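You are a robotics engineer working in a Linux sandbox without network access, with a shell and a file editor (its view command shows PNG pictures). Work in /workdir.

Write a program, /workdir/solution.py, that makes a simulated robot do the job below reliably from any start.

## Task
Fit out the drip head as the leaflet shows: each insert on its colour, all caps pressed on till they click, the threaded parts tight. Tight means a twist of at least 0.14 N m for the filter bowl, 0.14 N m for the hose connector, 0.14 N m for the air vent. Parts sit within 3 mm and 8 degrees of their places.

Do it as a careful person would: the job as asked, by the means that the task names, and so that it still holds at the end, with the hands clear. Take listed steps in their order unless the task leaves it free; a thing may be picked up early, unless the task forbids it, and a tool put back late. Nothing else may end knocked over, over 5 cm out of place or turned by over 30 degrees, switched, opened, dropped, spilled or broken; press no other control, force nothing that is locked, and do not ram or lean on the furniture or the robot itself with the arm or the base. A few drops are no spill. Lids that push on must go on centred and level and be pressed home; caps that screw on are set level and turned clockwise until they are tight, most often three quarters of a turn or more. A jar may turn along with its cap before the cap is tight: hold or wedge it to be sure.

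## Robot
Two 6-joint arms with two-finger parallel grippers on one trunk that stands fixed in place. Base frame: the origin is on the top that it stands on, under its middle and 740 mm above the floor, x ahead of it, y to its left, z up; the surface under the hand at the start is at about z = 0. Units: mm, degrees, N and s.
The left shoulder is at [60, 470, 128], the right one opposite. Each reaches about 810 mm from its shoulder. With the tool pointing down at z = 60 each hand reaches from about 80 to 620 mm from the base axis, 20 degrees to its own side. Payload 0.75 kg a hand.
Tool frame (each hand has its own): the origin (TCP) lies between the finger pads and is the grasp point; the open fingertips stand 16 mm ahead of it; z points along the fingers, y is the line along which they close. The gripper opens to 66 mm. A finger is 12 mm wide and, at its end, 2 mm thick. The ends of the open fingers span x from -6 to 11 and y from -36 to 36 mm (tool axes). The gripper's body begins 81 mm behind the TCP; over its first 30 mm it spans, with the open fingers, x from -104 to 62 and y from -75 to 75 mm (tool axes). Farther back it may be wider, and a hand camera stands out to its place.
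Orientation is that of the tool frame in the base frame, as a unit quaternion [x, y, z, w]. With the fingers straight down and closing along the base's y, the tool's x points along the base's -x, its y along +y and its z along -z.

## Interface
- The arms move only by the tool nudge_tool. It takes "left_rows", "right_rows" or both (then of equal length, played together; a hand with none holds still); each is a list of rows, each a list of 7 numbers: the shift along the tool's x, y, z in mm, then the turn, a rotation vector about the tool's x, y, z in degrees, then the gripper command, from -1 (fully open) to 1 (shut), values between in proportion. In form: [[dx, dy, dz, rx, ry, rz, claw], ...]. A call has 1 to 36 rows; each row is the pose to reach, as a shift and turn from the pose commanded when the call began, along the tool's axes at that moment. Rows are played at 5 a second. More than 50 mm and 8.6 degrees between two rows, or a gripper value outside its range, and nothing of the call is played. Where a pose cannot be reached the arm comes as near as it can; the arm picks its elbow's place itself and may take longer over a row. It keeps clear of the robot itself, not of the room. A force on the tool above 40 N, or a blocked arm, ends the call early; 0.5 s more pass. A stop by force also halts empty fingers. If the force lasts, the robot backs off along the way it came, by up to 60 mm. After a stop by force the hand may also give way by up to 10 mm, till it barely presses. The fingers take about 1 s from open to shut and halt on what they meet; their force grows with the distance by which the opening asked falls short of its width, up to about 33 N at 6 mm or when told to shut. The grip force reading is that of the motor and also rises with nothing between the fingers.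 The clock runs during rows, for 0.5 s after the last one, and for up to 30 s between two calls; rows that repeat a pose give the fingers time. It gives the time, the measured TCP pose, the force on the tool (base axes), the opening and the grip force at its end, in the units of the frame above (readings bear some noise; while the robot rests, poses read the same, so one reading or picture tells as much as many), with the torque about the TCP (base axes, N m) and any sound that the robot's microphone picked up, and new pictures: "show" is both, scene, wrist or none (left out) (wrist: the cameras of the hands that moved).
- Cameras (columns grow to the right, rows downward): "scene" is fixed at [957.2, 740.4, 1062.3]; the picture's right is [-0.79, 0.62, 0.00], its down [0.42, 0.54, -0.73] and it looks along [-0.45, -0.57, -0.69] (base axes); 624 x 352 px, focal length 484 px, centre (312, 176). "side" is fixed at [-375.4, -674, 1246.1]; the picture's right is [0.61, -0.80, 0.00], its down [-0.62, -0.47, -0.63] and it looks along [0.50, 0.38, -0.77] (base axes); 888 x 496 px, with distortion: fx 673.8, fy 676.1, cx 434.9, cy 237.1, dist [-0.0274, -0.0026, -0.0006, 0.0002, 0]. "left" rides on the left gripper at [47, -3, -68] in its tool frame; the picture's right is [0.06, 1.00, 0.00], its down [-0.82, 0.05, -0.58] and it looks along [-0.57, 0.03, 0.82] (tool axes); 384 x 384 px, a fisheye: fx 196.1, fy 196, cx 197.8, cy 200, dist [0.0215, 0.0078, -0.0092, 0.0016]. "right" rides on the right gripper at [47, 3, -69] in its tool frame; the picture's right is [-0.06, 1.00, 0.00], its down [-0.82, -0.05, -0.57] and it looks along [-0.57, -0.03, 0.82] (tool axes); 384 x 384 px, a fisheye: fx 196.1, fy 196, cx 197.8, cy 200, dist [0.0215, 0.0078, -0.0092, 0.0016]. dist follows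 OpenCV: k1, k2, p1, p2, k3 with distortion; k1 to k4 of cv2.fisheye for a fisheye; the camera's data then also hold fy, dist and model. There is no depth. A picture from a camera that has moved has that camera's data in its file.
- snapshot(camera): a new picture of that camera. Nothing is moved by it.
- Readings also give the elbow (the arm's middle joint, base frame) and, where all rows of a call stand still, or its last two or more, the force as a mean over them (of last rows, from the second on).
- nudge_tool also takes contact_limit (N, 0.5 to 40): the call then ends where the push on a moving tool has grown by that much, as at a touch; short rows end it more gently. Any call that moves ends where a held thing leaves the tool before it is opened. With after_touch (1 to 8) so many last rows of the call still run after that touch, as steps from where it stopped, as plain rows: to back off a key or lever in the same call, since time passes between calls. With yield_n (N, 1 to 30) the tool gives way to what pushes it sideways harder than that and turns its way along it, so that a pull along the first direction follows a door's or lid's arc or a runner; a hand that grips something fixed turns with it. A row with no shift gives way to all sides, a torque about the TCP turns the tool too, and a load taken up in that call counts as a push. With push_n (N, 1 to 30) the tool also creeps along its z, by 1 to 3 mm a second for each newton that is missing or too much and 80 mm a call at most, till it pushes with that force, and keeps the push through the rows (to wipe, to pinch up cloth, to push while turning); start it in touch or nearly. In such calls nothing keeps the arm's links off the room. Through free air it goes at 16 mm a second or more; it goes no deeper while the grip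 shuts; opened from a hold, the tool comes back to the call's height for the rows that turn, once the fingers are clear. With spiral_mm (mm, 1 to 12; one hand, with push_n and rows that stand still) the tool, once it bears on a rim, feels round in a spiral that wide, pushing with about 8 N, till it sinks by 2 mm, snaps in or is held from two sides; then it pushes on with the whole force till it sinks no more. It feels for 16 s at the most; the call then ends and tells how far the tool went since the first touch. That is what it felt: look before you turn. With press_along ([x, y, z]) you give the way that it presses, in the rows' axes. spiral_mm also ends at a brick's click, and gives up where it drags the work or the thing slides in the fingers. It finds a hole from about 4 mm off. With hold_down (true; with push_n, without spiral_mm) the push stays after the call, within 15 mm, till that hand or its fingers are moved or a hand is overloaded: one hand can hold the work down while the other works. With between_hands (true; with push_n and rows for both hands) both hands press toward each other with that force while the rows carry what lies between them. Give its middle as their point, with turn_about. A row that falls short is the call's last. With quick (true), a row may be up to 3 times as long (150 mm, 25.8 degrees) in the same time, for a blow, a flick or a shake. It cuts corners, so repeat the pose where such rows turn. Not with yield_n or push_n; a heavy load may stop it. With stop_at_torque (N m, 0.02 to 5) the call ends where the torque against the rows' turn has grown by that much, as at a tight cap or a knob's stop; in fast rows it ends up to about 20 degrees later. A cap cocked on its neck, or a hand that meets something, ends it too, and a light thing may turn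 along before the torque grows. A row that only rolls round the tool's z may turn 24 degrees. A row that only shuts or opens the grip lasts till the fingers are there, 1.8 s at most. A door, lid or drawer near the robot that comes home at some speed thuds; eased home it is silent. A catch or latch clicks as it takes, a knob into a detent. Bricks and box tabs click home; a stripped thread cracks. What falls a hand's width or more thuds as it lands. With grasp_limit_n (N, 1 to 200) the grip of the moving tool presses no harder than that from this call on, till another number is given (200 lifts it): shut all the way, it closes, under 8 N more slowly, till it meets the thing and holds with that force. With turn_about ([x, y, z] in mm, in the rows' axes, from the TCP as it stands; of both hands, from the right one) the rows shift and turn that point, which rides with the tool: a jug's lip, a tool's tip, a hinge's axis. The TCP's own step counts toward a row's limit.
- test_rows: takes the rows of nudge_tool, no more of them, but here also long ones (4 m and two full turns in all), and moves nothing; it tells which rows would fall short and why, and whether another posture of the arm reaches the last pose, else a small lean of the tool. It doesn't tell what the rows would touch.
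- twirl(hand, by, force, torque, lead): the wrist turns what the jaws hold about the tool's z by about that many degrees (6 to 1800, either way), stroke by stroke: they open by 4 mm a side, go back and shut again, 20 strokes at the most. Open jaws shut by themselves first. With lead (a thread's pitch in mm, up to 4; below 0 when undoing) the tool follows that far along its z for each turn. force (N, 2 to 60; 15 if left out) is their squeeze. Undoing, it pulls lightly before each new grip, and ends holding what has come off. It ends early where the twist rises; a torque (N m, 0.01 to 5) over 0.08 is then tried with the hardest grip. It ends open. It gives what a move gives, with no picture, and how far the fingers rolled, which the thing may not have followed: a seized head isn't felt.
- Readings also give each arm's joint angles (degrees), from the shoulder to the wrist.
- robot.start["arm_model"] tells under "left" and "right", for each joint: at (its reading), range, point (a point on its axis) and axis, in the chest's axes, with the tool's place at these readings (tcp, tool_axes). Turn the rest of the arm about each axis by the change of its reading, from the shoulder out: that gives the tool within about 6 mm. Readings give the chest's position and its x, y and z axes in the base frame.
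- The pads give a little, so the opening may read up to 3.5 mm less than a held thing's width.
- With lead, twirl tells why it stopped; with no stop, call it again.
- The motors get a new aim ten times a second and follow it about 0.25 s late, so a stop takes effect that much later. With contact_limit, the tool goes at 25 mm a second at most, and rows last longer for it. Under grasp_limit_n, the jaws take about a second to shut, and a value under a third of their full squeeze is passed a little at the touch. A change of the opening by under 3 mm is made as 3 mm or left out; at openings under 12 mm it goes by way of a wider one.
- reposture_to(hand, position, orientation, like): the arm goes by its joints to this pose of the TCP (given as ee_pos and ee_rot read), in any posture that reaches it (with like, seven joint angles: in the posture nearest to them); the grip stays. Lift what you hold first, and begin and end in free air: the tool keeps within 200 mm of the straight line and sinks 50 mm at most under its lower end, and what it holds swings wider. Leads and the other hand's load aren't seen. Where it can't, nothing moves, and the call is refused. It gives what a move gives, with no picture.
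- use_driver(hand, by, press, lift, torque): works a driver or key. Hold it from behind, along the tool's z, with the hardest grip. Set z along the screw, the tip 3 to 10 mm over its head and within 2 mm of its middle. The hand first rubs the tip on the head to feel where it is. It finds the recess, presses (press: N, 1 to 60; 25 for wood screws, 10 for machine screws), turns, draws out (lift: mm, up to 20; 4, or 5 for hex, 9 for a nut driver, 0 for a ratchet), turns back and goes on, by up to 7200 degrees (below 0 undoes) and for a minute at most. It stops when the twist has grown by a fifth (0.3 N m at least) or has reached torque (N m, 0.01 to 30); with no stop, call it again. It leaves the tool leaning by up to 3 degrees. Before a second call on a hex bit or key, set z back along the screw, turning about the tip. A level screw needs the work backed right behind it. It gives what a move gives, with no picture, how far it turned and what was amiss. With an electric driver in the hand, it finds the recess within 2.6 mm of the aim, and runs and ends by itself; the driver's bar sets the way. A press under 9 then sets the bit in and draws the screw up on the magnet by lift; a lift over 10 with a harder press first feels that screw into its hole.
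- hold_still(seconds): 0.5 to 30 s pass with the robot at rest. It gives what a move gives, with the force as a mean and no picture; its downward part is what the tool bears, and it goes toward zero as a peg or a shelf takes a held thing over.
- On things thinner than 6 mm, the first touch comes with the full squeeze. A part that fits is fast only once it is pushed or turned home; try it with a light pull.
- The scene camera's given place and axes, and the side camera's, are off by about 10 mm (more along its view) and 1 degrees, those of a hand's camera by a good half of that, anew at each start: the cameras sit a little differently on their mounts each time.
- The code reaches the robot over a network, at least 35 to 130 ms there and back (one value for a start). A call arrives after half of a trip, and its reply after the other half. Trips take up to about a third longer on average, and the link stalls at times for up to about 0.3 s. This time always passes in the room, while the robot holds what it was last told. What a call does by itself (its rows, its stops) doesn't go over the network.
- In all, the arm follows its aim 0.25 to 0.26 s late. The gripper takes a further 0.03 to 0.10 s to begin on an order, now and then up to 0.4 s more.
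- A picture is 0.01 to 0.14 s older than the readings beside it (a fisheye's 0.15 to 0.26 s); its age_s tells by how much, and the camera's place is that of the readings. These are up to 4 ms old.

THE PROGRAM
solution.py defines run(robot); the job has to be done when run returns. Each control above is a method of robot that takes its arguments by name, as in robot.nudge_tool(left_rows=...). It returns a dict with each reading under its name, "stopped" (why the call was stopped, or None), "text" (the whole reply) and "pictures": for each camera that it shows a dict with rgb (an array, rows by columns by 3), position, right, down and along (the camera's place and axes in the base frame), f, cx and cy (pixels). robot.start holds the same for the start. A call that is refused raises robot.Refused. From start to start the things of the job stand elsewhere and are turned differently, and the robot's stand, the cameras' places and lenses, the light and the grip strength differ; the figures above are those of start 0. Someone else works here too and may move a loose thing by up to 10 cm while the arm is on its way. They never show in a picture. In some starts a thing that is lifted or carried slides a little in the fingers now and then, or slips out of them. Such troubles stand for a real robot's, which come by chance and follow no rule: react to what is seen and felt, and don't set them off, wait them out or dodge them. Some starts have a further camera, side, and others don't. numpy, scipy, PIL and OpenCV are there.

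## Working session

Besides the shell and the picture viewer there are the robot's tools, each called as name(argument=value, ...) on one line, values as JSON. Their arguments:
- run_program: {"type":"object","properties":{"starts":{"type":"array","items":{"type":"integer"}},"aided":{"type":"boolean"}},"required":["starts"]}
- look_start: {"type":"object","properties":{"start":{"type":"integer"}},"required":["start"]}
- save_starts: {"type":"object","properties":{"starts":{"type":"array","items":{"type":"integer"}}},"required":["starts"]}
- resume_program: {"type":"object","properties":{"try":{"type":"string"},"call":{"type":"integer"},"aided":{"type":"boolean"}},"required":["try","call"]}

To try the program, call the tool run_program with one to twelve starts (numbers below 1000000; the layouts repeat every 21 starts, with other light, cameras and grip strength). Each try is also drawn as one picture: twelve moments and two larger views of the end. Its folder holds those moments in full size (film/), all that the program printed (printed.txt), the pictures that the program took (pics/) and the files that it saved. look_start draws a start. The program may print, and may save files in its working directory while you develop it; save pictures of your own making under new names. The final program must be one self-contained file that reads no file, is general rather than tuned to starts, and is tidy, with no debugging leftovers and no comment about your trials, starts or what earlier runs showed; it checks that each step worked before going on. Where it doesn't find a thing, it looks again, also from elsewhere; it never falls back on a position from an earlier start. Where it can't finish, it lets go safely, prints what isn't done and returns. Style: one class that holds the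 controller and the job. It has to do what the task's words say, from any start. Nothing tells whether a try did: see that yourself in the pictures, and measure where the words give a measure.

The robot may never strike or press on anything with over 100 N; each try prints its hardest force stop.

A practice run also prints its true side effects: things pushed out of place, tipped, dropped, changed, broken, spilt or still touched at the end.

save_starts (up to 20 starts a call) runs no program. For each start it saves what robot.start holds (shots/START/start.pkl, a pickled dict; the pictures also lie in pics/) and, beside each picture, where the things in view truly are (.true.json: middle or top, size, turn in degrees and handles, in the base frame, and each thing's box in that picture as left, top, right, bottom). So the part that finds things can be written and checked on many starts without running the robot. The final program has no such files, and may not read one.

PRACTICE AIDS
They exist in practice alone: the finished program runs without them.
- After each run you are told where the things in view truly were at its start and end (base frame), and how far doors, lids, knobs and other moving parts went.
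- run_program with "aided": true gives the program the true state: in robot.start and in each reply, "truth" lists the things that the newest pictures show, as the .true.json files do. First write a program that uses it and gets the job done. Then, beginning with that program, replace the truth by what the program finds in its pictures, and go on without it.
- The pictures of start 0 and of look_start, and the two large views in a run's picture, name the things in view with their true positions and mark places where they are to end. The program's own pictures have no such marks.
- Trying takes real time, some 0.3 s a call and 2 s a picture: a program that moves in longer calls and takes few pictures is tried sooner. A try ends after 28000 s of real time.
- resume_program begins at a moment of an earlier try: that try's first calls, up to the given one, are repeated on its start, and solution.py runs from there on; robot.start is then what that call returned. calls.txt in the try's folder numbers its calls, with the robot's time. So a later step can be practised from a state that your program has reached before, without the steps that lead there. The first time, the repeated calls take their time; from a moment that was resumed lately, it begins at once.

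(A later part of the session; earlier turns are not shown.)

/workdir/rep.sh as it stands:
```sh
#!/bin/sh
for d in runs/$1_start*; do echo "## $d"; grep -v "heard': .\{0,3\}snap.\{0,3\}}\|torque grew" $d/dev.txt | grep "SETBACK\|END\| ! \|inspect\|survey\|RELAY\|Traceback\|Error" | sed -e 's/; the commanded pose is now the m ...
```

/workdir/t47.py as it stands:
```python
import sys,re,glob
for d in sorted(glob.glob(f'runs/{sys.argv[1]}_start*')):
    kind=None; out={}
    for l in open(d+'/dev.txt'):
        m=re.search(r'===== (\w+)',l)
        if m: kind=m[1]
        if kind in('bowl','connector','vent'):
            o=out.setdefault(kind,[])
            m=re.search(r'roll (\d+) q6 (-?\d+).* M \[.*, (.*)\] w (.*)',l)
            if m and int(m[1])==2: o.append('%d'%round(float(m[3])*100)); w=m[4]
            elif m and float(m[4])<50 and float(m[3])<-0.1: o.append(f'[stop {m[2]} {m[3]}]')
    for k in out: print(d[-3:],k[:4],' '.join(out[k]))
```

run_program(starts=[286,273,274,276,277,279,281,283,287,289,290,293], aided=true)

```text
start 286: the program ran to its end; ended at 904 s after 453 calls; force stops 0; side effects: none; picture: runs/025_start286/film.png
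truly, at the start (base frame, mm): red flow insert middle [102.0, -54.0, 17.0], turned 14.0 degrees; blue flow insert middle [187.0, -566.0, 17.0], turned -101.0 degrees; yellow flow insert middle [395.0, -516.0, 17.0], turned 85.0 degrees; yellow flow insert middle [100.0, -340.0, 6.0], turned 142.0 degrees; red flow insert middle [91.0, 10.0, 17.0], turned 88.0 degrees; blue flow insert middle [197.0, -340.0, 6.0], turned 11.0 degrees; filter screen middle [10.0, 95.0, 28.0], turned 159.0 degrees; clear outlet cap middle [129.0, -272.0, 21.0], turned -126.0 degrees; clear outlet cap middle [192.0, -239.0, 21.0], turned -51.0 degrees; blanking cap middle [409.0, -378.0, 8.0], turned -25.0 degrees; clear outlet cap middle [374.0, -219.0, 21.0], turned -179.0 degrees; clear outlet cap middle [356.0, -331.0, 21.0], turned -127.0 degrees; clear outlet cap middle [512.0, -423.0, 21.0], turned 72.0 degrees; clear outlet cap middle [439.0, -118.0, 21.0], turned 55.0 degrees; blanking cap middle [342.0, -518.0, 8.0], turned -4.0 degrees; filter bowl middle [432.0, 294.0, 33.0], turned -35.0 degrees
truly, at the end (base frame, mm): red flow insert middle [252.0, -145.0, 55.0], turned -6.0 degrees; blue flow insert middle [252.0, -195.0, 55.0], turned -30.0 degrees; yellow flow insert middle [252.0, -95.0, 55.0], turned 156.0 degrees; yellow flow insert middle [308.0, -245.0, 55.0], turned 27.0 degrees; red flow insert middle [308.0, -95.0, 55.0], turned 108.0 degrees; blue flow insert middle [308.0, -145.0, 55.0], turned -61.0 degrees; filter screen middle [280.0, -28.0, 66.0], turned 128.0 degrees; clear outlet cap middle [308.0, -95.0, 67.0], turned -136.0 degrees; clear outlet cap middle [308.0, -145.0, 67.0], turned -12.0 degrees; blanking cap middle [252.0, -245.0, 54.0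], turned 12.0 degrees; clear outlet cap middle [252.0, -95.0, 67.0], turned -150.0 degrees; clear outlet cap middle [308.0, -245.0, 67.0], turned -97.0 degrees; clear outlet cap middle [252.0, -145.0, 67.0], turned 122.0 degrees; clear outlet cap middle [252.0, -195.0, 67.0], turned 65.0 degrees; blanking cap middle [308.0, -195.0, 54.0], turned 55.0 degrees; filter bowl middle [280.0, -27.0, 71.0], turned 58.0 degrees

start 273: the program ran to its end; ended at 760 s after 389 calls; force stops 0; side effects: none; picture: runs/025_start273/film.png
truly, at the start (base frame, mm): red flow insert middle [263.0, -17.0, 29.0], turned 163.0 degrees; blue flow insert middle [281.0, -430.0, 17.0], turned 118.0 degrees; yellow flow insert middle [127.0, -188.0, 17.0], turned -77.0 degrees; yellow flow insert middle [510.0, -130.0, 17.0], turned -77.0 degrees; red flow insert middle [428.0, -194.0, 17.0], turned 125.0 degrees; blue flow insert middle [459.0, -372.0, 17.0], turned -34.0 degrees; filter screen middle [234.0, 387.0, 28.0], turned 16.0 degrees; clear outlet cap middle [338.0, -340.0, 21.0], turned 124.0 degrees; clear outlet cap middle [119.0, -85.0, 21.0], turned 93.0 degrees; blanking cap middle [446.0, -297.0, 8.0], turned 53.0 degrees; clear outlet cap middle [546.0, -270.0, 21.0], turned -8.0 degrees; clear outlet cap middle [443.0, 3.0, 21.0], turned 8.0 degrees; clear outlet cap middle [569.0, -452.0, 21.0], turned 18.0 degrees; clear outlet cap middle [382.0, -236.0, 21.0], turned 175.0 degrees; blanking cap middle [475.0, -191.0, 8.0], turned 80.0 degrees; filter bowl middle [487.0, 173.0, 33.0], turned -133.0 degrees
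truly, at the end (base frame, mm): red flow insert middle [358.0, 5.0, 55.0], turned -137.0 degrees; blue flow insert middle [358.0, -45.0, 55.0], turned 167.0 degrees; yellow flow insert middle [358.0, -145.0, 55.0], turned -107.0 degrees; yellow flow insert middle [302.0, 5.0, 55.0], turned -58.0 degrees; red flow insert middle [302.0, -45.0, 55.0], turned 143.0 degrees; blue flow insert middle [302.0, -95.0, 55.0], turned 16.0 degrees; filter screen middle [330.0, 73.0, 66.0], turned 35.0 degrees; clear outlet cap middle [358.0, -45.0, 67.0], turned 164.0 degrees; clear outlet cap middle [358.0, 5.0, 67.0], turned 73.0 degrees; blanking cap middle [358.0, -95.0, 54.0], turned 86.0 degrees; clear outlet cap middle [302.0, -45.0, 67.0], turned 29.0 degrees; clear outlet cap middle [302.0, -95.0, 67.0], turned 17.0 degrees; clear outlet cap middle [302.0, 5.0, 67.0], turned 75.0 degrees; clear outlet cap middle [358.0, -145.0, 67.0], turned -175.0 degrees; blanking cap middle [302.0, -145.0, 54.0], turned 99.0 degrees; filter bowl middle [330.0, 73.0, 71.0], turned 1.0 degrees

start 274: the program ran to its end; ended at 756 s after 394 calls; force stops 0; side effects: none; picture: runs/025_start274/film.png
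truly, at the start (base frame, mm): red flow insert middle [136.0, -90.0, 17.0], turned 170.0 degrees; blue flow insert middle [384.0, -219.0, 17.0], turned -105.0 degrees; yellow flow insert middle [266.0, -438.0, 17.0], turned 170.0 degrees; yellow flow insert middle [229.0, 34.0, 17.0], turned -12.0 degrees; red flow insert middle [440.0, -334.0, 17.0], turned -50.0 degrees; blue flow insert middle [370.0, -348.0, 17.0], turned 24.0 degrees; filter screen middle [136.0, 44.0, 28.0], turned 157.0 degrees; clear outlet cap middle [212.0, -137.0, 21.0], turned 1.0 degrees; clear outlet cap middle [338.0, -279.0, 21.0], turned 29.0 degrees; blanking cap middle [492.0, -46.0, 8.0], turned 87.0 degrees; clear outlet cap middle [498.0, -394.0, 21.0], turned 180.0 degrees; clear outlet cap middle [482.0, 70.0, 21.0], turned 119.0 degrees; clear outlet cap middle [146.0, -137.0, 21.0], turned 178.0 degrees; clear outlet cap middle [386.0, -440.0, 21.0], turned -145.0 degrees; blanking cap middle [417.0, -270.0, 8.0], turned 115.0 degrees; filter bowl middle [431.0, 157.0, 33.0], turned -21.0 degrees
truly, at the end (base frame, mm): red flow insert middle [358.0, 5.0, 55.0], turned 151.0 degrees; blue flow insert middle [302.0, -95.0, 55.0], turned -86.0 degrees; yellow flow insert middle [302.0, 5.0, 55.0], turned -141.0 degrees; yellow flow insert middle [358.0, -145.0, 55.0], turned -33.0 degrees; red flow insert middle [302.0, -45.0, 55.0], turned -10.0 degrees; blue flow insert middle [358.0, -45.0, 55.0], turned 63.0 degrees; filter screen middle [330.0, 73.0, 66.0], turned 176.0 degrees; clear outlet cap middle [358.0, -145.0, 67.0], turned -21.0 degrees; clear outlet cap middle [302.0, 5.0, 67.0], turned 58.0 degrees; blanking cap middle [358.0, -95.0, 54.0], turned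 96.0 degrees; clear outlet cap middle [302.0, -95.0, 67.0], turned -132.0 degrees; clear outlet cap middle [358.0, 5.0, 67.0], turned 99.0 degrees; clear outlet cap middle [358.0, -45.0, 67.0], turned 158.0 degrees; clear outlet cap middle [302.0, -45.0, 67.0], turned -85.0 degrees; blanking cap middle [302.0, -145.0, 54.0], turned 134.0 degrees; filter bowl middle [330.0, 73.0, 71.0], turned 123.0 degrees

start 276: the program ran to its end; ended at 764 s after 389 calls; force stops 0; side effects: none; picture: runs/025_start276/film.png
truly, at the start (base frame, mm): red flow insert middle [62.0, -317.0, 17.0], turned -89.0 degrees; blue flow insert middle [449.0, -392.0, 17.0], turned 0.0 degrees; yellow flow insert middle [492.0, -152.0, 17.0], turned -132.0 degrees; yellow flow insert middle [333.0, -332.0, 17.0], turned -23.0 degrees; red flow insert middle [472.0, -463.0, 17.0], turned -15.0 degrees; blue flow insert middle [97.0, -130.0, 17.0], turned 11.0 degrees; filter screen middle [119.0, 89.0, 28.0], turned -148.0 degrees; clear outlet cap middle [477.0, -256.0, 21.0], turned -29.0 degrees; clear outlet cap middle [171.0, -380.0, 21.0], turned -13.0 degrees; blanking cap middle [397.0, -280.0, 8.0], turned 160.0 degrees; clear outlet cap middle [482.0, -323.0, 21.0], turned -41.0 degrees; clear outlet cap middle [473.0, -34.0, 21.0], turned -2.0 degrees; clear outlet cap middle [141.0, -67.0, 21.0], turned -141.0 degrees; clear outlet cap middle [526.0, -483.0, 21.0], turned -86.0 degrees; blanking cap middle [231.0, -516.0, 8.0], turned -13.0 degrees; filter bowl middle [219.0, 272.0, 33.0], turned 11.0 degrees
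truly, at the end (base frame, mm): red flow insert middle [358.0, 5.0, 55.0], turned -10.0 degrees; blue flow insert middle [302.0, -95.0, 55.0], turned 49.0 degrees; yellow flow insert middle [302.0, 5.0, 55.0], turned -113.0 degrees; yellow flow insert middle [358.0, -145.0, 55.0], turned -3.0 degrees; red flow insert middle [302.0, -45.0, 55.0], turned 44.0 degrees; blue flow insert middle [358.0, -45.0, 55.0], turned -10.0 degrees; filter screen middle [330.0, 73.0, 66.0], turned -119.0 degrees; clear outlet cap middle [302.0, -95.0, 67.0], turned 0.0 degrees; clear outlet cap middle [358.0, -145.0, 67.0], turned -63.0 degrees; blanking cap middle [302.0, -145.0, 54.0], turned 179.0 degrees; clear outlet cap middle [302.0, 5.0, 67.0], turned -2.0 degrees; clear outlet cap middle [358.0, 5.0, 67.0], turned 8.0 degrees; clear outlet cap middle [358.0, -45.0, 67.0], turned -162.0 degrees; clear outlet cap middle [302.0, -45.0, 67.0], turned -27.0 degrees; blanking cap middle [358.0, -95.0, 54.0], turned 6.0 degrees; filter bowl middle [330.0, 73.0, 71.0], turned 167.0 degrees

start 277: the program ran to its end; ended at 749 s after 388 calls; force stops 0; side effects: none; picture: runs/025_start277/film.png
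truly, at the start (base frame, mm): red flow insert middle [506.0, -345.0, 17.0], turned -18.0 degrees; blue flow insert middle [285.0, -527.0, 17.0], turned -116.0 degrees; yellow flow insert middle [378.0, -376.0, 17.0], turned 81.0 degrees; yellow flow insert middle [414.0, -300.0, 17.0], turned 110.0 degrees; red flow insert middle [139.0, -342.0, 17.0], turned -15.0 degrees; blue flow insert middle [456.0, -262.0, 17.0], turned 7.0 degrees; filter screen middle [170.0, 87.0, 28.0], turned 152.0 degrees; clear outlet cap middle [20.0, -228.0, 21.0], turned 68.0 degrees; clear outlet cap middle [84.0, -132.0, 21.0], turned -4.0 degrees; blanking cap middle [419.0, -389.0, 8.0], turned -162.0 degrees; clear outlet cap middle [467.0, -51.0, 21.0], turned 27.0 degrees; clear outlet cap middle [356.0, -295.0, 21.0], turned 112.0 degrees; clear outlet cap middle [468.0, -547.0, 21.0], turned 38.0 degrees; clear outlet cap middle [477.0, -143.0, 21.0], turned 171.0 degrees; blanking cap middle [417.0, -483.0, 8.0], turned 27.0 degrees; filter bowl middle [497.0, 203.0, 33.0], turned -117.0 degrees
truly, at the end (base frame, mm): red flow insert middle [302.0, -95.0, 55.0], turned 21.0 degrees; blue flow insert middle [358.0, -95.0, 55.0], turned -56.0 degrees; yellow flow insert middle [358.0, -195.0, 55.0], turned 101.0 degrees; yellow flow insert middle [302.0, -45.0, 55.0], turned 140.0 degrees; red flow insert middle [358.0, -45.0, 55.0], turned -104.0 degrees; blue flow insert middle [302.0, -145.0, 55.0], turned 28.0 degrees; filter screen middle [330.0, 23.0, 66.0], turned 163.0 degrees; clear outlet cap middle [302.0, -95.0, 67.0], turned 28.0 degrees; clear outlet cap middle [358.0, -195.0, 67.0], turned -54.0 degrees; blanking cap middle [302.0, -195.0, 54.0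], turned -122.0 degrees; clear outlet cap middle [358.0, -95.0, 67.0], turned 27.0 degrees; clear outlet cap middle [302.0, -145.0, 67.0], turned 132.0 degrees; clear outlet cap middle [358.0, -45.0, 67.0], turned 97.0 degrees; clear outlet cap middle [302.0, -45.0, 67.0], turned -169.0 degrees; blanking cap middle [358.0, -145.0, 54.0], turned 76.0 degrees; filter bowl middle [330.0, 23.0, 71.0], turned 18.0 degrees

start 279: the program ran to its end; ended at 805 s after 403 calls; force stops 0; side effects: none; picture: runs/025_start279/film.png
truly, at the start (base frame, mm): red flow insert middle [204.0, -15.0, 17.0], turned -1.0 degrees; blue flow insert middle [167.0, -107.0, 17.0], turned -128.0 degrees; yellow flow insert middle [164.0, -382.0, 6.0], turned -54.0 degrees; yellow flow insert middle [460.0, -178.0, 17.0], turned 173.0 degrees; red flow insert middle [507.0, -362.0, 17.0], turned -166.0 degrees; blue flow insert middle [229.0, -61.0, 17.0], turned -105.0 degrees; filter screen middle [466.0, 218.0, 28.0], turned 70.0 degrees; clear outlet cap middle [469.0, -141.0, 21.0], turned 81.0 degrees; clear outlet cap middle [466.0, 98.0, 21.0], turned 111.0 degrees; blanking cap middle [244.0, -505.0, 8.0], turned -90.0 degrees; clear outlet cap middle [504.0, -409.0, 21.0], turned 24.0 degrees; clear outlet cap middle [515.0, -290.0, 21.0], turned 75.0 degrees; clear outlet cap middle [200.0, 99.0, 21.0], turned -128.0 degrees; clear outlet cap middle [453.0, -379.0, 21.0], turned -13.0 degrees; blanking cap middle [212.0, -136.0, 8.0], turned -90.0 degrees; filter bowl middle [283.0, 427.0, 33.0], turned 137.0 degrees
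truly, at the end (base frame, mm): red flow insert middle [358.0, 5.0, 55.0], turned -12.0 degrees; blue flow insert middle [358.0, -45.0, 55.0], turned -137.0 degrees; yellow flow insert middle [358.0, -145.0, 55.0], turned 34.0 degrees; yellow flow insert middle [302.0, 5.0, 55.0], turned 174.0 degrees; red flow insert middle [302.0, -45.0, 55.0], turned -115.0 degrees; blue flow insert middle [302.0, -95.0, 55.0], turned -114.0 degrees; filter screen middle [330.0, 73.0, 66.0], turned 45.0 degrees; clear outlet cap middle [302.0, -95.0, 67.0], turned 102.0 degrees; clear outlet cap middle [358.0, 5.0, 67.0], turned 91.0 degrees; blanking cap middle [358.0, -95.0, 54.0], turned -26.0 degrees; clear outlet cap middle [302.0, 5.0, 67.0], turned 74.0 degrees; clear outlet cap middle [302.0, -45.0, 67.0], turned 115.0 degrees; clear outlet cap middle [358.0, -45.0, 67.0], turned -147.0 degrees; clear outlet cap middle [358.0, -145.0, 67.0], turned 28.0 degrees; blanking cap middle [302.0, -145.0, 54.0], turned -111.0 degrees; filter bowl middle [330.0, 73.0, 71.0], turned -107.0 degrees

start 281: the program ran to its end; ended at 782 s after 404 calls; force stops 0; side effects: none; picture: runs/025_start281/film.png
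truly, at the start (base frame, mm): red flow insert middle [429.0, -51.0, 17.0], turned 128.0 degrees; blue flow insert middle [405.0, -394.0, 17.0], turned 49.0 degrees; yellow flow insert middle [217.0, -162.0, 17.0], turned -64.0 degrees; yellow flow insert middle [169.0, -106.0, 17.0], turned 158.0 degrees; red flow insert middle [223.0, -107.0, 17.0], turned -54.0 degrees; blue flow insert middle [287.0, -437.0, 17.0], turned 91.0 degrees; filter screen middle [277.0, 227.0, 28.0], turned 45.0 degrees; clear outlet cap middle [160.0, -153.0, 21.0], turned 104.0 degrees; clear outlet cap middle [422.0, -270.0, 21.0], turned -82.0 degrees; blanking cap middle [481.0, -384.0, 8.0], turned -55.0 degrees; clear outlet cap middle [386.0, -452.0, 21.0], turned -159.0 degrees; clear outlet cap middle [452.0, -148.0, 21.0], turned 9.0 degrees; clear outlet cap middle [458.0, -90.0, 21.0], turned 79.0 degrees; clear outlet cap middle [584.0, -402.0, 21.0], turned -154.0 degrees; blanking cap middle [228.0, -494.0, 8.0], turned -125.0 degrees; filter bowl middle [199.0, 86.0, 33.0], turned 91.0 degrees
truly, at the end (base frame, mm): red flow insert middle [358.0, 5.0, 55.0], turned 148.0 degrees; blue flow insert middle [302.0, -95.0, 55.0], turned 99.0 degrees; yellow flow insert middle [302.0, 5.0, 55.0], turned -64.0 degrees; yellow flow insert middle [358.0, -145.0, 55.0], turned 137.0 degrees; red flow insert middle [302.0, -45.0, 55.0], turned -64.0 degrees; blue flow insert middle [358.0, -45.0, 55.0], turned 140.0 degrees; filter screen middle [331.0, 73.0, 66.0], turned 36.0 degrees; clear outlet cap middle [358.0, -45.0, 67.0], turned 94.0 degrees; clear outlet cap middle [358.0, -145.0, 67.0], turned -62.0 degrees; blanking cap middle [302.0, -145.0, 54.0], turned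 -16.0 degrees; clear outlet cap middle [358.0, 5.0, 67.0], turned -93.0 degrees; clear outlet cap middle [302.0, 5.0, 67.0], turned 29.0 degrees; clear outlet cap middle [302.0, -95.0, 67.0], turned 100.0 degrees; clear outlet cap middle [302.0, -45.0, 67.0], turned -105.0 degrees; blanking cap middle [358.0, -95.0, 54.0], turned -55.0 degrees; filter bowl middle [330.0, 73.0, 71.0], turned -94.0 degrees

start 283: the program ran to its end; ended at 940 s after 469 calls; force stops 1, the hardest at 40 N; side effects: none; picture: runs/025_start283/film.png
truly, at the start (base frame, mm): red flow insert middle [434.0, -488.0, 17.0], turned -15.0 degrees; blue flow insert middle [418.0, -43.0, 6.0], turned -83.0 degrees; yellow flow insert middle [468.0, -267.0, 17.0], turned 180.0 degrees; yellow flow insert middle [59.0, -248.0, 17.0], turned -45.0 degrees; red flow insert middle [196.0, -132.0, 17.0], turned -121.0 degrees; blue flow insert middle [200.0, -166.0, 17.0], turned 152.0 degrees; filter screen middle [211.0, 2.0, 28.0], turned -131.0 degrees; clear outlet cap middle [335.0, -338.0, 21.0], turned 79.0 degrees; clear outlet cap middle [442.0, 8.0, 21.0], turned 23.0 degrees; blanking cap middle [563.0, -389.0, 8.0], turned -172.0 degrees; clear outlet cap middle [59.0, -164.0, 21.0], turned -60.0 degrees; clear outlet cap middle [67.0, -312.0, 21.0], turned -19.0 degrees; clear outlet cap middle [108.0, -42.0, 21.0], turned 14.0 degrees; clear outlet cap middle [404.0, -299.0, 21.0], turned -29.0 degrees; blanking cap middle [478.0, -45.0, 8.0], turned 17.0 degrees; filter bowl middle [141.0, 109.0, 33.0], turned 127.0 degrees
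truly, at the end (base frame, mm): red flow insert middle [358.0, 5.0, 55.0], turned 45.0 degrees; blue flow insert middle [358.0, -45.0, 55.0], turned -51.0 degrees; yellow flow insert middle [302.0, 5.0, 55.0], turned -149.0 degrees; yellow flow insert middle [358.0, -145.0, 55.0], turned -95.0 degrees; red flow insert middle [302.0, -44.0, 55.0], turned -131.0 degrees; blue flow insert middle [302.0, -95.0, 55.0], turned 142.0 degrees; filter screen middle [330.0, 73.0, 66.0], turned -121.0 degrees; clear outlet cap middle [302.0, 5.0, 67.0], turned 109.0 degrees; clear outlet cap middle [302.0, -95.0, 67.0], turned 4.0 degrees; blanking cap middle [302.0, -145.0, 54.0], turned -132.0 degrees; clear outlet cap middle [358.0, -145.0, 67.0], turned -100.0 degrees; clear outlet cap middle [358.0, -45.0, 67.0], turned -138.0 degrees; clear outlet cap middle [358.0, 5.0, 67.0], turned -5.0 degrees; clear outlet cap middle [302.0, -45.0, 67.0], turned 17.0 degrees; blanking cap middle [358.0, -95.0, 54.0], turned 17.0 degrees; filter bowl middle [330.0, 73.0, 71.0], turned -48.0 degrees

start 287: the program ran to its end; ended at 802 s after 411 calls; force stops 0; side effects: none; picture: runs/025_start287/film.png
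truly, at the start (base frame, mm): red flow insert middle [336.0, -396.0, 17.0], turned -33.0 degrees; blue flow insert middle [471.0, -264.0, 17.0], turned 42.0 degrees; yellow flow insert middle [79.0, -332.0, 17.0], turned -148.0 degrees; yellow flow insert middle [532.0, -292.0, 17.0], turned -90.0 degrees; red flow insert middle [335.0, -221.0, 17.0], turned 14.0 degrees; blue flow insert middle [134.0, -307.0, 17.0], turned 161.0 degrees; filter screen middle [174.0, 212.0, 28.0], turned 82.0 degrees; clear outlet cap middle [492.0, 10.0, 21.0], turned -160.0 degrees; clear outlet cap middle [480.0, 117.0, 21.0], turned -107.0 degrees; blanking cap middle [181.0, -174.0, 8.0], turned -130.0 degrees; clear outlet cap middle [482.0, -92.0, 21.0], turned -54.0 degrees; clear outlet cap middle [198.0, -74.0, 21.0], turned 25.0 degrees; clear outlet cap middle [194.0, -24.0, 21.0], turned -167.0 degrees; clear outlet cap middle [238.0, -188.0, 21.0], turned 64.0 degrees; blanking cap middle [438.0, -465.0, 8.0], turned 137.0 degrees; filter bowl middle [92.0, 203.0, 33.0], turned 157.0 degrees
truly, at the end (base frame, mm): red flow insert middle [302.0, -45.0, 55.0], turned 17.0 degrees; blue flow insert middle [302.0, -95.0, 55.0], turned 72.0 degrees; yellow flow insert middle [358.0, -145.0, 55.0], turned 122.0 degrees; yellow flow insert middle [302.0, 5.0, 55.0], turned -150.0 degrees; red flow insert middle [358.0, 5.0, 55.0], turned 34.0 degrees; blue flow insert middle [358.0, -45.0, 55.0], turned -129.0 degrees; filter screen middle [330.0, 73.0, 66.0], turned 93.0 degrees; clear outlet cap middle [358.0, 5.0, 67.0], turned -166.0 degrees; clear outlet cap middle [358.0, -45.0, 67.0], turned -127.0 degrees; blanking cap middle [358.0, -95.0, 54.0], turned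 -147.0 degrees; clear outlet cap middle [358.0, -145.0, 67.0], turned -44.0 degrees; clear outlet cap middle [302.0, 5.0, 67.0], turned 15.0 degrees; clear outlet cap middle [302.0, -45.0, 67.0], turned -177.0 degrees; clear outlet cap middle [302.0, -95.0, 67.0], turned 64.0 degrees; blanking cap middle [302.0, -145.0, 54.0], turned -173.0 degrees; filter bowl middle [330.0, 73.0, 71.0], turned -13.0 degrees

start 289: the program ran to its end; ended at 882 s after 468 calls; force stops 0; side effects: none; picture: runs/025_start289/film.png
truly, at the start (base frame, mm): red flow insert middle [471.0, -305.0, 17.0], turned -77.0 degrees; blue flow insert middle [280.0, -491.0, 17.0], turned -117.0 degrees; yellow flow insert middle [363.0, -233.0, 17.0], turned 115.0 degrees; yellow flow insert middle [436.0, -422.0, 17.0], turned -55.0 degrees; red flow insert middle [148.0, -118.0, 17.0], turned -41.0 degrees; blue flow insert middle [298.0, -305.0, 17.0], turned -85.0 degrees; filter screen middle [92.0, -111.0, 28.0], turned -47.0 degrees; clear outlet cap middle [219.0, -567.0, 21.0], turned -81.0 degrees; clear outlet cap middle [422.0, -145.0, 21.0], turned -59.0 degrees; blanking cap middle [289.0, -376.0, 8.0], turned 111.0 degrees; clear outlet cap middle [527.0, -369.0, 21.0], turned 12.0 degrees; clear outlet cap middle [412.0, -14.0, 21.0], turned 40.0 degrees; clear outlet cap middle [71.0, -186.0, 21.0], turned 177.0 degrees; clear outlet cap middle [413.0, -280.0, 21.0], turned 109.0 degrees; blanking cap middle [397.0, -534.0, 8.0], turned -158.0 degrees; filter bowl middle [201.0, 170.0, 33.0], turned -107.0 degrees
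truly, at the end (base frame, mm): red flow insert middle [252.0, -95.0, 55.0], turned -37.0 degrees; blue flow insert middle [308.0, -95.0, 55.0], turned -47.0 degrees; yellow flow insert middle [308.0, -195.0, 55.0], turned 154.0 degrees; yellow flow insert middle [252.0, -45.0, 55.0], turned 5.0 degrees; red flow insert middle [308.0, -45.0, 55.0], turned -61.0 degrees; blue flow insert middle [252.0, -145.0, 55.0], turned -64.0 degrees; filter screen middle [280.0, 23.0, 66.0], turned -66.0 degrees; clear outlet cap middle [308.0, -95.0, 67.0], turned -109.0 degrees; clear outlet cap middle [252.0, -45.0, 67.0], turned -29.0 degrees; blanking cap middle [308.0, -145.0, 54.0], turned 141.0 degrees; clear outlet cap middle [252.0, -95.0, 67.0], turned 62.0 degrees; clear outlet cap middle [252.0, -145.0, 67.0], turned 50.0 degrees; clear outlet cap middle [308.0, -45.0, 67.0], turned 148.0 degrees; clear outlet cap middle [308.0, -195.0, 67.0], turned 128.0 degrees; blanking cap middle [252.0, -195.0, 54.0], turned -88.0 degrees; filter bowl middle [280.0, 23.0, 71.0], turned 65.0 degrees

start 290: the program ran to its end; ended at 791 s after 404 calls; force stops 0; side effects: none; picture: runs/025_start290/film.png
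truly, at the start (base frame, mm): red flow insert middle [180.0, -326.0, 17.0], turned 6.0 degrees; blue flow insert middle [489.0, -354.0, 17.0], turned 92.0 degrees; yellow flow insert middle [328.0, -406.0, 17.0], turned 27.0 degrees; yellow flow insert middle [408.0, -341.0, 17.0], turned 121.0 degrees; red flow insert middle [444.0, -340.0, 17.0], turned 46.0 degrees; blue flow insert middle [460.0, -393.0, 17.0], turned 70.0 degrees; filter screen middle [197.0, 259.0, 28.0], turned 76.0 degrees; clear outlet cap middle [109.0, -202.0, 21.0], turned -178.0 degrees; clear outlet cap middle [449.0, -153.0, 21.0], turned -178.0 degrees; blanking cap middle [387.0, -531.0, 8.0], turned 117.0 degrees; clear outlet cap middle [501.0, -186.0, 21.0], turned 80.0 degrees; clear outlet cap middle [133.0, -132.0, 21.0], turned 12.0 degrees; clear outlet cap middle [63.0, -277.0, 21.0], turned -161.0 degrees; clear outlet cap middle [360.0, -353.0, 21.0], turned -21.0 degrees; blanking cap middle [483.0, -285.0, 8.0], turned 113.0 degrees; filter bowl middle [350.0, 181.0, 33.0], turned -176.0 degrees
truly, at the end (base frame, mm): red flow insert middle [358.0, -95.0, 55.0], turned 7.0 degrees; blue flow insert middle [302.0, -195.0, 55.0], turned 132.0 degrees; yellow flow insert middle [358.0, -245.0, 55.0], turned 57.0 degrees; yellow flow insert middle [302.0, -95.0, 55.0], turned 161.0 degrees; red flow insert middle [302.0, -145.0, 55.0], turned 76.0 degrees; blue flow insert middle [358.0, -145.0, 55.0], turned 110.0 degrees; clear outlet cap middle [358.0, -245.0, 67.0], turned 145.0 degrees; clear outlet cap middle [302.0, -145.0, 67.0], turned -168.0 degrees; blanking cap middle [358.0, -195.0, 54.0], turned 178.0 degrees; clear outlet cap middle [302.0, -195.0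, 67.0], turned 100.0 degrees; clear outlet cap middle [358.0, -95.0, 67.0], turned -18.0 degrees; clear outlet cap middle [358.0, -145.0, 67.0], turned 159.0 degrees; clear outlet cap middle [302.0, -95.0, 67.0], turned 19.0 degrees; blanking cap middle [302.0, -245.0, 54.0], turned 144.0 degrees; filter bowl middle [330.0, -27.0, 71.0], turned -64.0 degrees; hose connector middle [296.0, 38.0, 60.0], turned -68.0 degrees

start 293: the program ran to its end; ended at 870 s after 428 calls; force stops 0; side effects: none; picture: runs/025_start293/film.png
truly, at the start (base frame, mm): red flow insert middle [383.0, -211.0, 6.0], turned -18.0 degrees; blue flow insert middle [141.0, -127.0, 17.0], turned 104.0 degrees; yellow flow insert middle [336.0, -232.0, 17.0], turned 51.0 degrees; yellow flow insert middle [207.0, -129.0, 17.0], turned 28.0 degrees; red flow insert middle [210.0, -201.0, 17.0], turned 3.0 degrees; blue flow insert middle [219.0, -462.0, 17.0], turned -174.0 degrees; filter screen middle [172.0, 52.0, 28.0], turned -5.0 degrees; clear outlet cap middle [436.0, -355.0, 21.0], turned -7.0 degrees; clear outlet cap middle [413.0, -252.0, 21.0], turned 157.0 degrees; blanking cap middle [446.0, -201.0, 8.0], turned -118.0 degrees; clear outlet cap middle [322.0, -543.0, 21.0], turned 63.0 degrees; clear outlet cap middle [421.0, 45.0, 21.0], turned -5.0 degrees; clear outlet cap middle [100.0, -247.0, 21.0], turned 70.0 degrees; clear outlet cap middle [222.0, -520.0, 21.0], turned -79.0 degrees; blanking cap middle [347.0, -345.0, 8.0], turned 150.0 degrees; filter bowl middle [38.0, 190.0, 33.0], turned -24.0 degrees
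truly, at the end (base frame, mm): red flow insert middle [358.0, 5.0, 55.0], turned 128.0 degrees; blue flow insert middle [358.0, -45.0, 55.0], turned 76.0 degrees; yellow flow insert middle [302.0, 5.0, 55.0], turned -29.0 degrees; yellow flow insert middle [358.0, -145.0, 55.0], turned 18.0 degrees; red flow insert middle [302.0, -45.0, 55.0], turned 3.0 degrees; blue flow insert middle [302.0, -95.0, 55.0], turned -114.0 degrees; filter screen middle [330.0, 73.0, 66.0], turned 15.0 degrees; clear outlet cap middle [302.0, -95.0, 67.0], turned 33.0 degrees; clear outlet cap middle [358.0, -145.0, 67.0], turned -173.0 degrees; blanking cap middle [302.0, -145.0, 54.0], turned -98.0 degrees; clear outlet cap middle [358.0, 5.0, 67.0], turned -98.0 degrees; clear outlet cap middle [302.0, 5.0, 67.0], turned -55.0 degrees; clear outlet cap middle [302.0, -45.0, 67.0], turned 49.0 degrees; clear outlet cap middle [358.0, -45.0, 67.0], turned -148.0 degrees; blanking cap middle [358.0, -95.0, 54.0], turned 180.0 degrees; filter bowl middle [330.0, 73.0, 71.0], turned 176.0 degrees
```

```bash
cd /workdir; ./rep.sh 025 170 | grep -v "every row\|admitted True\|survey right$\|survey left$\|inspect"; python3 t47.py 025 | cut -c1-220; for d in runs/025_*; do cat $d/printed.txt | head -3; done
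```

```text
## runs/025_start273
[286 t545] SETBACK the connector part is not where it was seen
[389 t760] END 18
## runs/025_start274
[394 t756] END 18
## runs/025_start276
[389 t764] END 18
## runs/025_start277
[388 t749] END 18
## runs/025_start279
[82 t176] plan yellow [ 165.22 -382.06    6.96] tip 90 right slant 55 cost 14.7 RELAY [ 375.  -260.    -0.5]
[217 t416] SETBACK the blank part is no longer under the hand
[403 t805] END 18
## runs/025_start281
[172 t324] SETBACK the cap part is not where it was seen
[290 t549] plan connector [475.65  71.47  18.01] tip 0 left slant 12 cost 7.1 RELAY [410. 275.   0.]
[404 t782] END 18
## runs/025_start283
[81 t179] SETBACK the yellow part is not where it was seen
[84 t184] SETBACK the yellow part is not where it was seen
[100 t215] plan blue [417.34 -44.29   5.97] tip 90 right slant -90 cost 29.1 RELAY [ 488.48 -130.32    5.8 ]
[112 t243] plan blue [ 480.89 -144.44    5.62] tip 90 right slant -48 cost 17.0 RELAY [ 495.  -265.    -0.5]
[256 t514] survey right 12
[267 t538] survey left 12
[348 t706]    ! {'stopped': 'stopped in row 6 (left hand): the force on the tool passed its limit at 40 N (the readings are from after the stop)'}
[469 t940] END 18
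## runs/025_start286
[86 t181] plan yellow [ 102.4  -342.83    6.07] tip 90 right slant 61 cost 25.3 RELAY [  90.  -125.    -0.5]
[113 t231] plan blue [ 198.71 -343.29    6.18] tip 90 right slant 61 cost 16.5 RELAY [  40.  -155.    -0.5]
[270 t511] plan bowl [439.34 290.04  32.11] tip 0 left slant 0 cost 6.1 RELAY [135.  25.   0.]
[333 t654] SETBACK the connector part is not where it was seen
[389 t766] plan vent [ 187.09 -138.24   17.76] tip 0 right slant 0 cost 6.3 RELAY [135. -40.   0.]
[453 t904] END 18
## runs/025_start287
[411 t802] END 18
## runs/025_start289
[280 t540]    ! {'stopped': 'stopped in row 5 (left hand): the held thing left the tool'}
[289 t562] SETBACK the connector part sits too crooked in the fingers to be turned
[468 t882] END 18
## runs/025_start290
[239 t444] plan bowl [346.32 181.04  30.78] tip 0 left slant 0 cost 6.1 RELAY [125.  25.   0.]
[404 t790] END 18
## runs/025_start293
[107 t220] plan red [ 394.92 -212.77    5.69] tip 90 right slant 90 cost 28.6 RELAY [ 563.48 -185.32    5.8 ]
[119 t253] plan red [ 556.08 -200.96    5.77] tip 90 right slant -48 cost 17.9 RELAY [ 540.  -260.    -0.5]
[143 t303] SETBACK the cap part is not where it was seen
[428 t870] END 18
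273 bowl [stop -65 -0.24] 25 34 30 29 32 32 60
273 conn [stop -64 -0.21] 25 28 30 31 32 34 36 42 38
273 vent [stop -63 -0.27] 28 35 24 35 39 45
274 bowl [stop -60 -0.29] 23 24 31 26 27 31 31 37 46
274 conn [stop -40 -0.21] 19 17 25 27 25 30 48
274 vent [stop -63 -0.22] 24 23 27 35 32 27 27 34 42 40
276 bowl [stop -74 -0.29] 29 34 32 35 34 31 68
276 conn [stop -62 -0.2] 25 31 27 28 27 49
276 vent [stop -66 -0.25] 28 24 27 24 26 23 41 44
277 bowl [stop -64 -0.26] 29 31 29 28 34 33 52
277 conn [stop -59 -0.25] 22 27 28 25 25 27 29 40 57
277 vent [stop -59 -0.25] 27 27 35 25 26 26 42 49
279 bowl [stop -54 -0.33] 24 36 25 60
279 conn [stop -23 -0.16] 36 33 47
279 vent [stop -66 -0.16] 28 28 27 31 32 31 20 35 38 43
281 bowl [stop -65 -0.21] 32 26 28 28 29 27 50
281 conn [stop -53 -0.22] 27 19 13 13 5 11 30 34 44 48
281 vent [stop -64 -0.3] 27 36 29 25 24 34 36 49
283 bowl [stop -63 -0.29] 28 31 31 29 33 32 42 73
283 conn 26 23 24 28 27 28 25 30 28 27 27 30 20 27 23 35 34 33 28 37 33 47
283 vent [stop -65 -0.22] 19 27 24 29 28 29 26 17 23 28 30 37 43
286 bowl [stop -66 -0.29] 28 30 31 29 32 55
286 conn [stop -64 -0.19] 20 23 27 24 25 24 35 29 48
286 vent [stop -66 -0.26] 23 28 32 35 30 28 40 47
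287 bowl [stop -74 -0.24] 18 22 26 25 30 32 28 33 34 42 54
287 conn 35 21 26 25 26 26 35 28 21 32 21 34 32 24 22 34 19 28 29 52
287 vent 26 24 26 25 24 24 22 23 37 35 30 27 40 40
289 bowl [stop -51 -0.41] 25 48
289 conn -8 -9 6 -7 6 0 8 5 2 11 3 2 1 -3 4 8 4 -3 1 5 11 28 13 17 23 33 38 34 32 39 48
289 vent 2 1 2 -1 2 2 -1 -1 3 2 -2 3 -1 -1 -2 2 2 0 -2 -3 [stop -40 -0.23] 32 36 40 45
290 bowl [stop -70 -0.23] 26 27 32 30 33 32 24 34 79
290 conn [stop -46 -0.25] 32 36 32 41 42
290 vent [stop -68 -0.18] 28 27 30 23 24 28 27 26 38 54
293 bowl [stop -71 -0.24] 27 27 30 32 34 34 47
293 conn [stop -65 -0.22] 24 23 27 31 27 21 37 34 30 33 27 20 29 34 45
293 vent [stop -69 -0.21] 25 28 27 32 33 33 31 40 44
```

```bash
cd /workdir && awk -F'[][ ]' '$2>=268 && $2<=345' runs/025_start289/dev.txt | grep -v "every row\|admitted" | cut -c1-200 | head -70
```

```text
[268 t525]    ! {'stopped': 'stopped in row 17 (left hand): the torque grew by the amount asked; the commanded pose is now the measured one'}
[268 t525]   roll 137 q6 -51 z 36.1 F [3.0, -6.1, 3.7] M [0.59, 0.03, -0.41] w 46.4
[273 t530]   desc z 89.1 err [-0.71 -0.03 -0.86] tilt 0.2 F [2.7, -2.5, 6.5] M [0.36, 0.07, -0.1]
[275 t533]   roll 2 q6 -159 z 36.7 F [-0.9, 5.0, 4.6] M [0.06, -0.12, 0.25] w 46.0
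[276 t535]   roll 2 q6 -158 z 36.8 F [-4.5, 8.7, 1.8] M [-0.15, -0.37, 0.48] w 45.6
[279 t538]   released [('filter sc', [280.0, 23.0, 66.0], 0, [38.0, 93.0]), ('filter bo', [280.0, 23.0, 71.0], 0, [38.0, 104.0])]
[279 t538] checkpoint 279 
[279 t538] ===== connector (-34, 208.7)
[279 t538] plan connector [385.88  68.07  18.01] tip 0 left slant 0 cost 0.0 direct
[280 t540]    ! {'stopped': 'stopped in row 5 (left hand): the held thing left the tool; the commanded pose is now the measured one'}
[281 t545]   locate True [386.76  69.67  -2.09] moved [ 0.92 -1.63 -2.09]
[282 t547]   locate True [386.32  69.24  -2.03] moved [-0.44 -0.43  0.06]
[283 t549]   desc z 27.8 err [ 0.16  0.48 -0.18] tilt 0.3 F [4.0, -3.9, 5.6] M [0.18, 0.29, -0.01]
[285 t552]   hold [-0.27  0.4  41.33] [-0.  0.] d [-0.34  0.4   0.21] (59, 0.76) w 14.8
[286 t558]   head None [0. 0. 0. 0. 0. 0.]
[286 t558]   hold [ 0.05  0.28 41.33] [-0.  0.] d [ 0.32 -0.12  0.  ] (47, 0.6) w 14.8
[287 t559]   desc z 54.2 err [ 0.67 -0.39  0.24] tilt 0.2 F [0.5, -3.4, 6.1] M [0.29, 0.21, 0.01]
[288 t560]   desc z 47.5 err [ 1.07 -2.32  4.54] tilt 0.8 F [2.4, -6.1, 12.7] M [0.47, 0.1, -0.12]
[289 t562]   head None [0. 0. 0. 0. 0. 0.]
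[289 t562]   hold [-2.48  0.56 40.91] [ 0.1  -0.01] d [-2.53  0.28 -0.42] (52, 0.7) w 14.8
[289 t562] SETBACK the connector part sits too crooked in the fingers to be turned
[291 t564]   put_aside
[292 t571]   hold [-2.74  0.71 40.87] [ 0.1  -0.01] d [-0.26  0.15 -0.04] (59, 0.79) w 14.8
[293 t573]   desc z 3.6 err [-0.1   0.14 -0.39] tilt 0.2 F [0.5, -3.4, 6.7] M [0.32, 0.1, -0.07]
[294 t574]   desc z -1.2 err [0.58 0.43 1.34] tilt 0.4 F [2.6, -2.3, 10.2] M [0.31, 0.31, -0.03]
[297 t577]   released []
[297 t577] plan connector [215.58 195.43  18.01] tip 0 left slant 0 cost 0.7 direct
[298 t579]   locate True [216.41 195.24  -0.31] moved [ 0.94 -1.21 -0.31]
[299 t581]   locate True [215.81 195.84  -0.24] moved [-0.59  0.6   0.07]
[300 t582]   desc z 29.7 err [-0.12 -0.11 -0.06] tilt 0.2 F [2.0, -2.1, 7.1] M [0.27, 0.26, -0.01]
[302 t585]   hold [-0.53  0.42 41.11] [0.01 0.  ] d [-0.54  0.42  0.58] (66, 0.86) w 14.8
[303 t591]   head None [0. 0. 0. 0. 0. 0.]
[303 t591]   hold [-0.26  0.36 41.1 ] [0.01 0.  ] d [ 0.27 -0.06 -0.01] (50, 0.64) w 14.8
[304 t593]   desc z 53.1 err [ 0.29  0.38 -0.87] tilt 0.1 F [0.6, -1.0, 5.9] M [0.29, 0.12, -0.08]
[305 t594]   desc z 45.7 err [-0.83 -0.82  2.73] tilt 0.4 F [0.5, -1.3, 10.2] M [0.47, 0.16, -0.13]
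[306 t603]   roll 330 q6 170 z 41.9 F [-3.9, 4.5, 8.3] M [0.14, 0.06, 0.11] w 14.8
[311 t611]   desc z 72.7 err [ 0.37 -0.68 -0.31] tilt 0.2 F [2.1, -2.8, 5.8] M [0.22, 0.22, -0.03]
[314 t622]   roll 325 q6 170 z 40.2 F [-1.8, -0.3, 3.8] M [0.27, -0.13, -0.02] w 14.8
[319 t630]   desc z 69.9 err [ 0.22 -0.08 -0.37] tilt 0.2 F [0.6, -3.3, 6.8] M [0.34, 0.1, -0.11]
[322 t640]   roll 325 q6 170 z 37.5 F [-0.3, -4.0, 4.4] M [0.31, -0.12, -0.01] w 14.8
[327 t648]   desc z 67.3 err [-0.11  0.03 -0.27] tilt 0.3 F [1.9, -2.0, 6.1] M [0.3, 0.17, -0.05]
[330 t655]   roll 132 q6 -22 z 33.8 F [-3.6, 3.0, 0.5] M [-0.34, -0.39, 0.07] w 14.8
[335 t661]   desc z 47.4 err [-0.36  0.47 -0.63] tilt 0.2 F [2.7, -4.3, 6.4] M [0.3, 0.13, -0.02]
[337 t664]   roll 2 q6 -43 z 35.2 F [2.3, -4.9, 8.4] M [0.52, -0.02, -0.08] w 29.6
[338 t665]   roll 2 q6 -41 z 35.2 F [2.0, -5.1, 7.0] M [0.51, 0.01, -0.09] w 29.6
[339 t667]   roll 2 q6 -40 z 35.2 F [-1.9, 3.1, 1.0] M [-0.27, -0.24, 0.06] w 29.6
[340 t668]   roll 2 q6 -38 z 35.2 F [2.2, -4.7, 7.1] M [0.4, -0.05, -0.07] w 29.6
[341 t670]   roll 2 q6 -36 z 35.2 F [-3.3, 5.2, 0.9] M [-0.3, -0.37, 0.06] w 29.6
[342 t671]   roll 2 q6 -34 z 35.2 F [-4.0, 3.2, 3.3] M [-0.26, -0.26, 0.0] w 29.6
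[343 t672]   roll 2 q6 -33 z 35.2 F [-3.3, 4.9, 1.0] M [-0.21, -0.33, 0.08] w 29.6
[344 t674]   roll 2 q6 -32 z 35.2 F [2.0, -5.4, 6.7] M [0.31, 0.27, 0.05] w 29.6
[345 t675]   roll 2 q6 -29 z 35.1 F [-5.4, 9.1, 1.2] M [-0.39, -0.27, 0.02] w 29.6
```

```bash
cd /workdir && awk -F'[][ ]' '$2>=240 && $2<=275' runs/025_start283/dev.txt | grep -v "every row\|admitted" | cut -c1-260 | head -30; echo ....;  awk -F'[][ ]' '$2>=330 && $2<=360' runs/025_start283/dev.txt | grep -v "every row\|admitted" | cut -c1-200 | head -50
```

```text
[240 t488]    ! {'heard': 'snap'}
[240 t488]   press 12 None z 46.2 err [0.33 0.07 0.2 ] tilt 0.2 F [1.8, 1.3, 13.0] M [-0.16, 0.01, 0.0]
[243 t492]   released [('blanking ', [302.0, -145.0, 54.0], 0, [46.0, 62.0])]
[243 t492] checkpoint 243 
[243 t492] ===== blank (28, -25)
[243 t492] plan blank [477.57 -47.41   7.65] tip 0 right slant 12 cost 2.3 direct
[244 t495]   locate True [476.47 -48.51  -0.71] moved [-0.56  0.22 -0.71]
[245 t497]   locate True [476.25 -48.21  -1.9 ] moved [-0.22  0.29 -1.9 ]
[246 t498]   desc z 5.6 err [-0.39  0.1  -1.55] tilt 0.2 F [5.8, 3.4, 6.0] M [-0.2, 0.29, 0.03]
[248 t502]   hold [ 3.91 -0.04 17.66] [-0.2  0. ] d [-0.75 -0.04 -0.79] (40, 0.82) w 26.0
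[249 t505]   head (182, 0.83) [-1.    0.02 -0.67 -0.06  0.03  0.05]
[249 t505]   hold [ 4.02 -0.04 17.56] [-0.2  0. ] d [ 0.11  0.   -0.1 ] (36, 0.75) w 26.0
[250 t506]   desc z 59.9 err [-0.69  0.44 -0.11] tilt 0.2 F [2.7, 3.7, 6.7] M [-0.3, 0.15, 0.02]
[251 t508]   desc z 48.6 err [ 0.47  0.88 -0.4 ] tilt 0.1 F [2.9, 3.4, 6.5] M [-0.19, 0.26, 0.0]
[252 t508]   desc z 47.5 err [0.72 1.08 1.47] tilt 0.1 F [4.7, 5.7, 6.8] M [-0.28, 0.28, -0.02]
[253 t510]    ! {'heard': 'snap'}
[253 t510]   press 12 None z 46.5 err [0.19 0.53 0.47] tilt 0.4 F [7.7, 10.3, 4.6] M [0.23, 0.04, 0.01]
[256 t514]   released [('blanking ', [358.0, -95.0, 54.0], 0, [46.0, 62.0])]
[256 t514] checkpoint 256 
[256 t514] ===== screen (0, 143.2)
[256 t514] survey right 12
[267 t538] survey left 12
....
[330 t676]   desc z 92.9 err [ 1.12 -0.49  2.81] tilt 0.4 F [2.5, -3.8, 7.4] M [0.24, 0.21, -0.04]
[332 t679]   roll 2 q6 -159 z 38.8 F [3.7, -8.5, 11.6] M [0.41, 0.1, 0.28] w 45.5
[333 t680]   roll 2 q6 -158 z 38.8 F [-5.5, 5.3, 1.1] M [-0.28, -0.43, 0.31] w 45.5
[334 t682]   roll 2 q6 -156 z 38.8 F [-5.5, 6.2, 2.0] M [-0.23, -0.41, 0.31] w 45.5
[335 t683]   roll 2 q6 -154 z 38.8 F [-5.3, 6.9, 0.3] M [-0.3, -0.4, 0.29] w 45.5
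[336 t685]   roll 2 q6 -153 z 38.7 F [4.8, -9.6, 10.3] M [0.42, 0.12, 0.33] w 45.5
[337 t686]   roll 2 q6 -151 z 38.7 F [5.3, -9.7, 10.1] M [0.43, 0.08, 0.32] w 45.5
[338 t688]   roll 2 q6 -150 z 38.7 F [-4.9, 5.0, 1.7] M [-0.32, -0.57, 0.42] w 45.5
[339 t689]   roll 2 q6 -149 z 38.8 F [-4.6, 4.8, 2.9] M [-0.2, -0.25, 0.73] w 45.8
[342 t693]   released [('filter sc', [330.0, 73.0, 66.0], 0, [38.0, 93.0]), ('filter bo', [330.0, 73.0, 71.0], 0, [38.0, 104.0])]
[342 t693] checkpoint 342 
[342 t693] ===== connector (-34, 208.7)
[342 t693] plan connector [481.03  99.31  18.01] tip 0 left slant 0 cost 6.7 direct
[343 t698]   locate True [479.05 100.32  -0.39] moved [ 1.17 -1.05 -0.39]
[344 t700]   locate True [479.19 100.64  -0.15] moved [0.14 0.32 0.24]
[345 t702]   desc z 30.6 err [-0.54 -0.16  0.77] tilt 0.1 F [4.4, -4.7, 6.2] M [0.23, 0.26, 0.03]
[347 t704]   hold [ 0.05 -0.03 42.01] [0.01 0.  ] d [-0.02 -0.03  0.14] (46, 0.58) w 14.7
[348 t706]    ! {'stopped': 'stopped in row 6 (left hand): the force on the tool passed its limit at 40 N (the readings are from after the stop); the commanded pose is now the measured one'}
[349 t711]   head None [0. 0. 0. 0. 0. 0.]
[349 t711]   hold [ 0.1   0.06 42.1 ] [ 0.01 -0.  ] d [0.04 0.09 0.09] (57, 0.72) w 14.7
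[350 t712]   desc z 54.3 err [ 0.87 -0.34  0.27] tilt 0.1 F [1.6, -3.2, 6.6] M [0.33, 0.13, 0.03]
[351 t714]   desc z 44.0 err [ 0.01 -0.41  0.98] tilt 0.1 F [1.9, -3.1, 12.0] M [0.33, 0.32, -0.02]
[352 t724]   roll 330 q6 166 z 41.6 F [-1.5, 1.8, 4.6] M [-0.2, 0.0, 0.05] w 14.7
[357 t732]   desc z 71.6 err [ 0.35 -0.99  0.34] tilt 0.3 F [3.0, -3.0, 6.6] M [0.2, 0.25, -0.01]
[360 t744]   roll 325 q6 166 z 38.6 F [4.8, -6.9, 8.7] M [0.18, 0.27, 0.11] w 14.5
```

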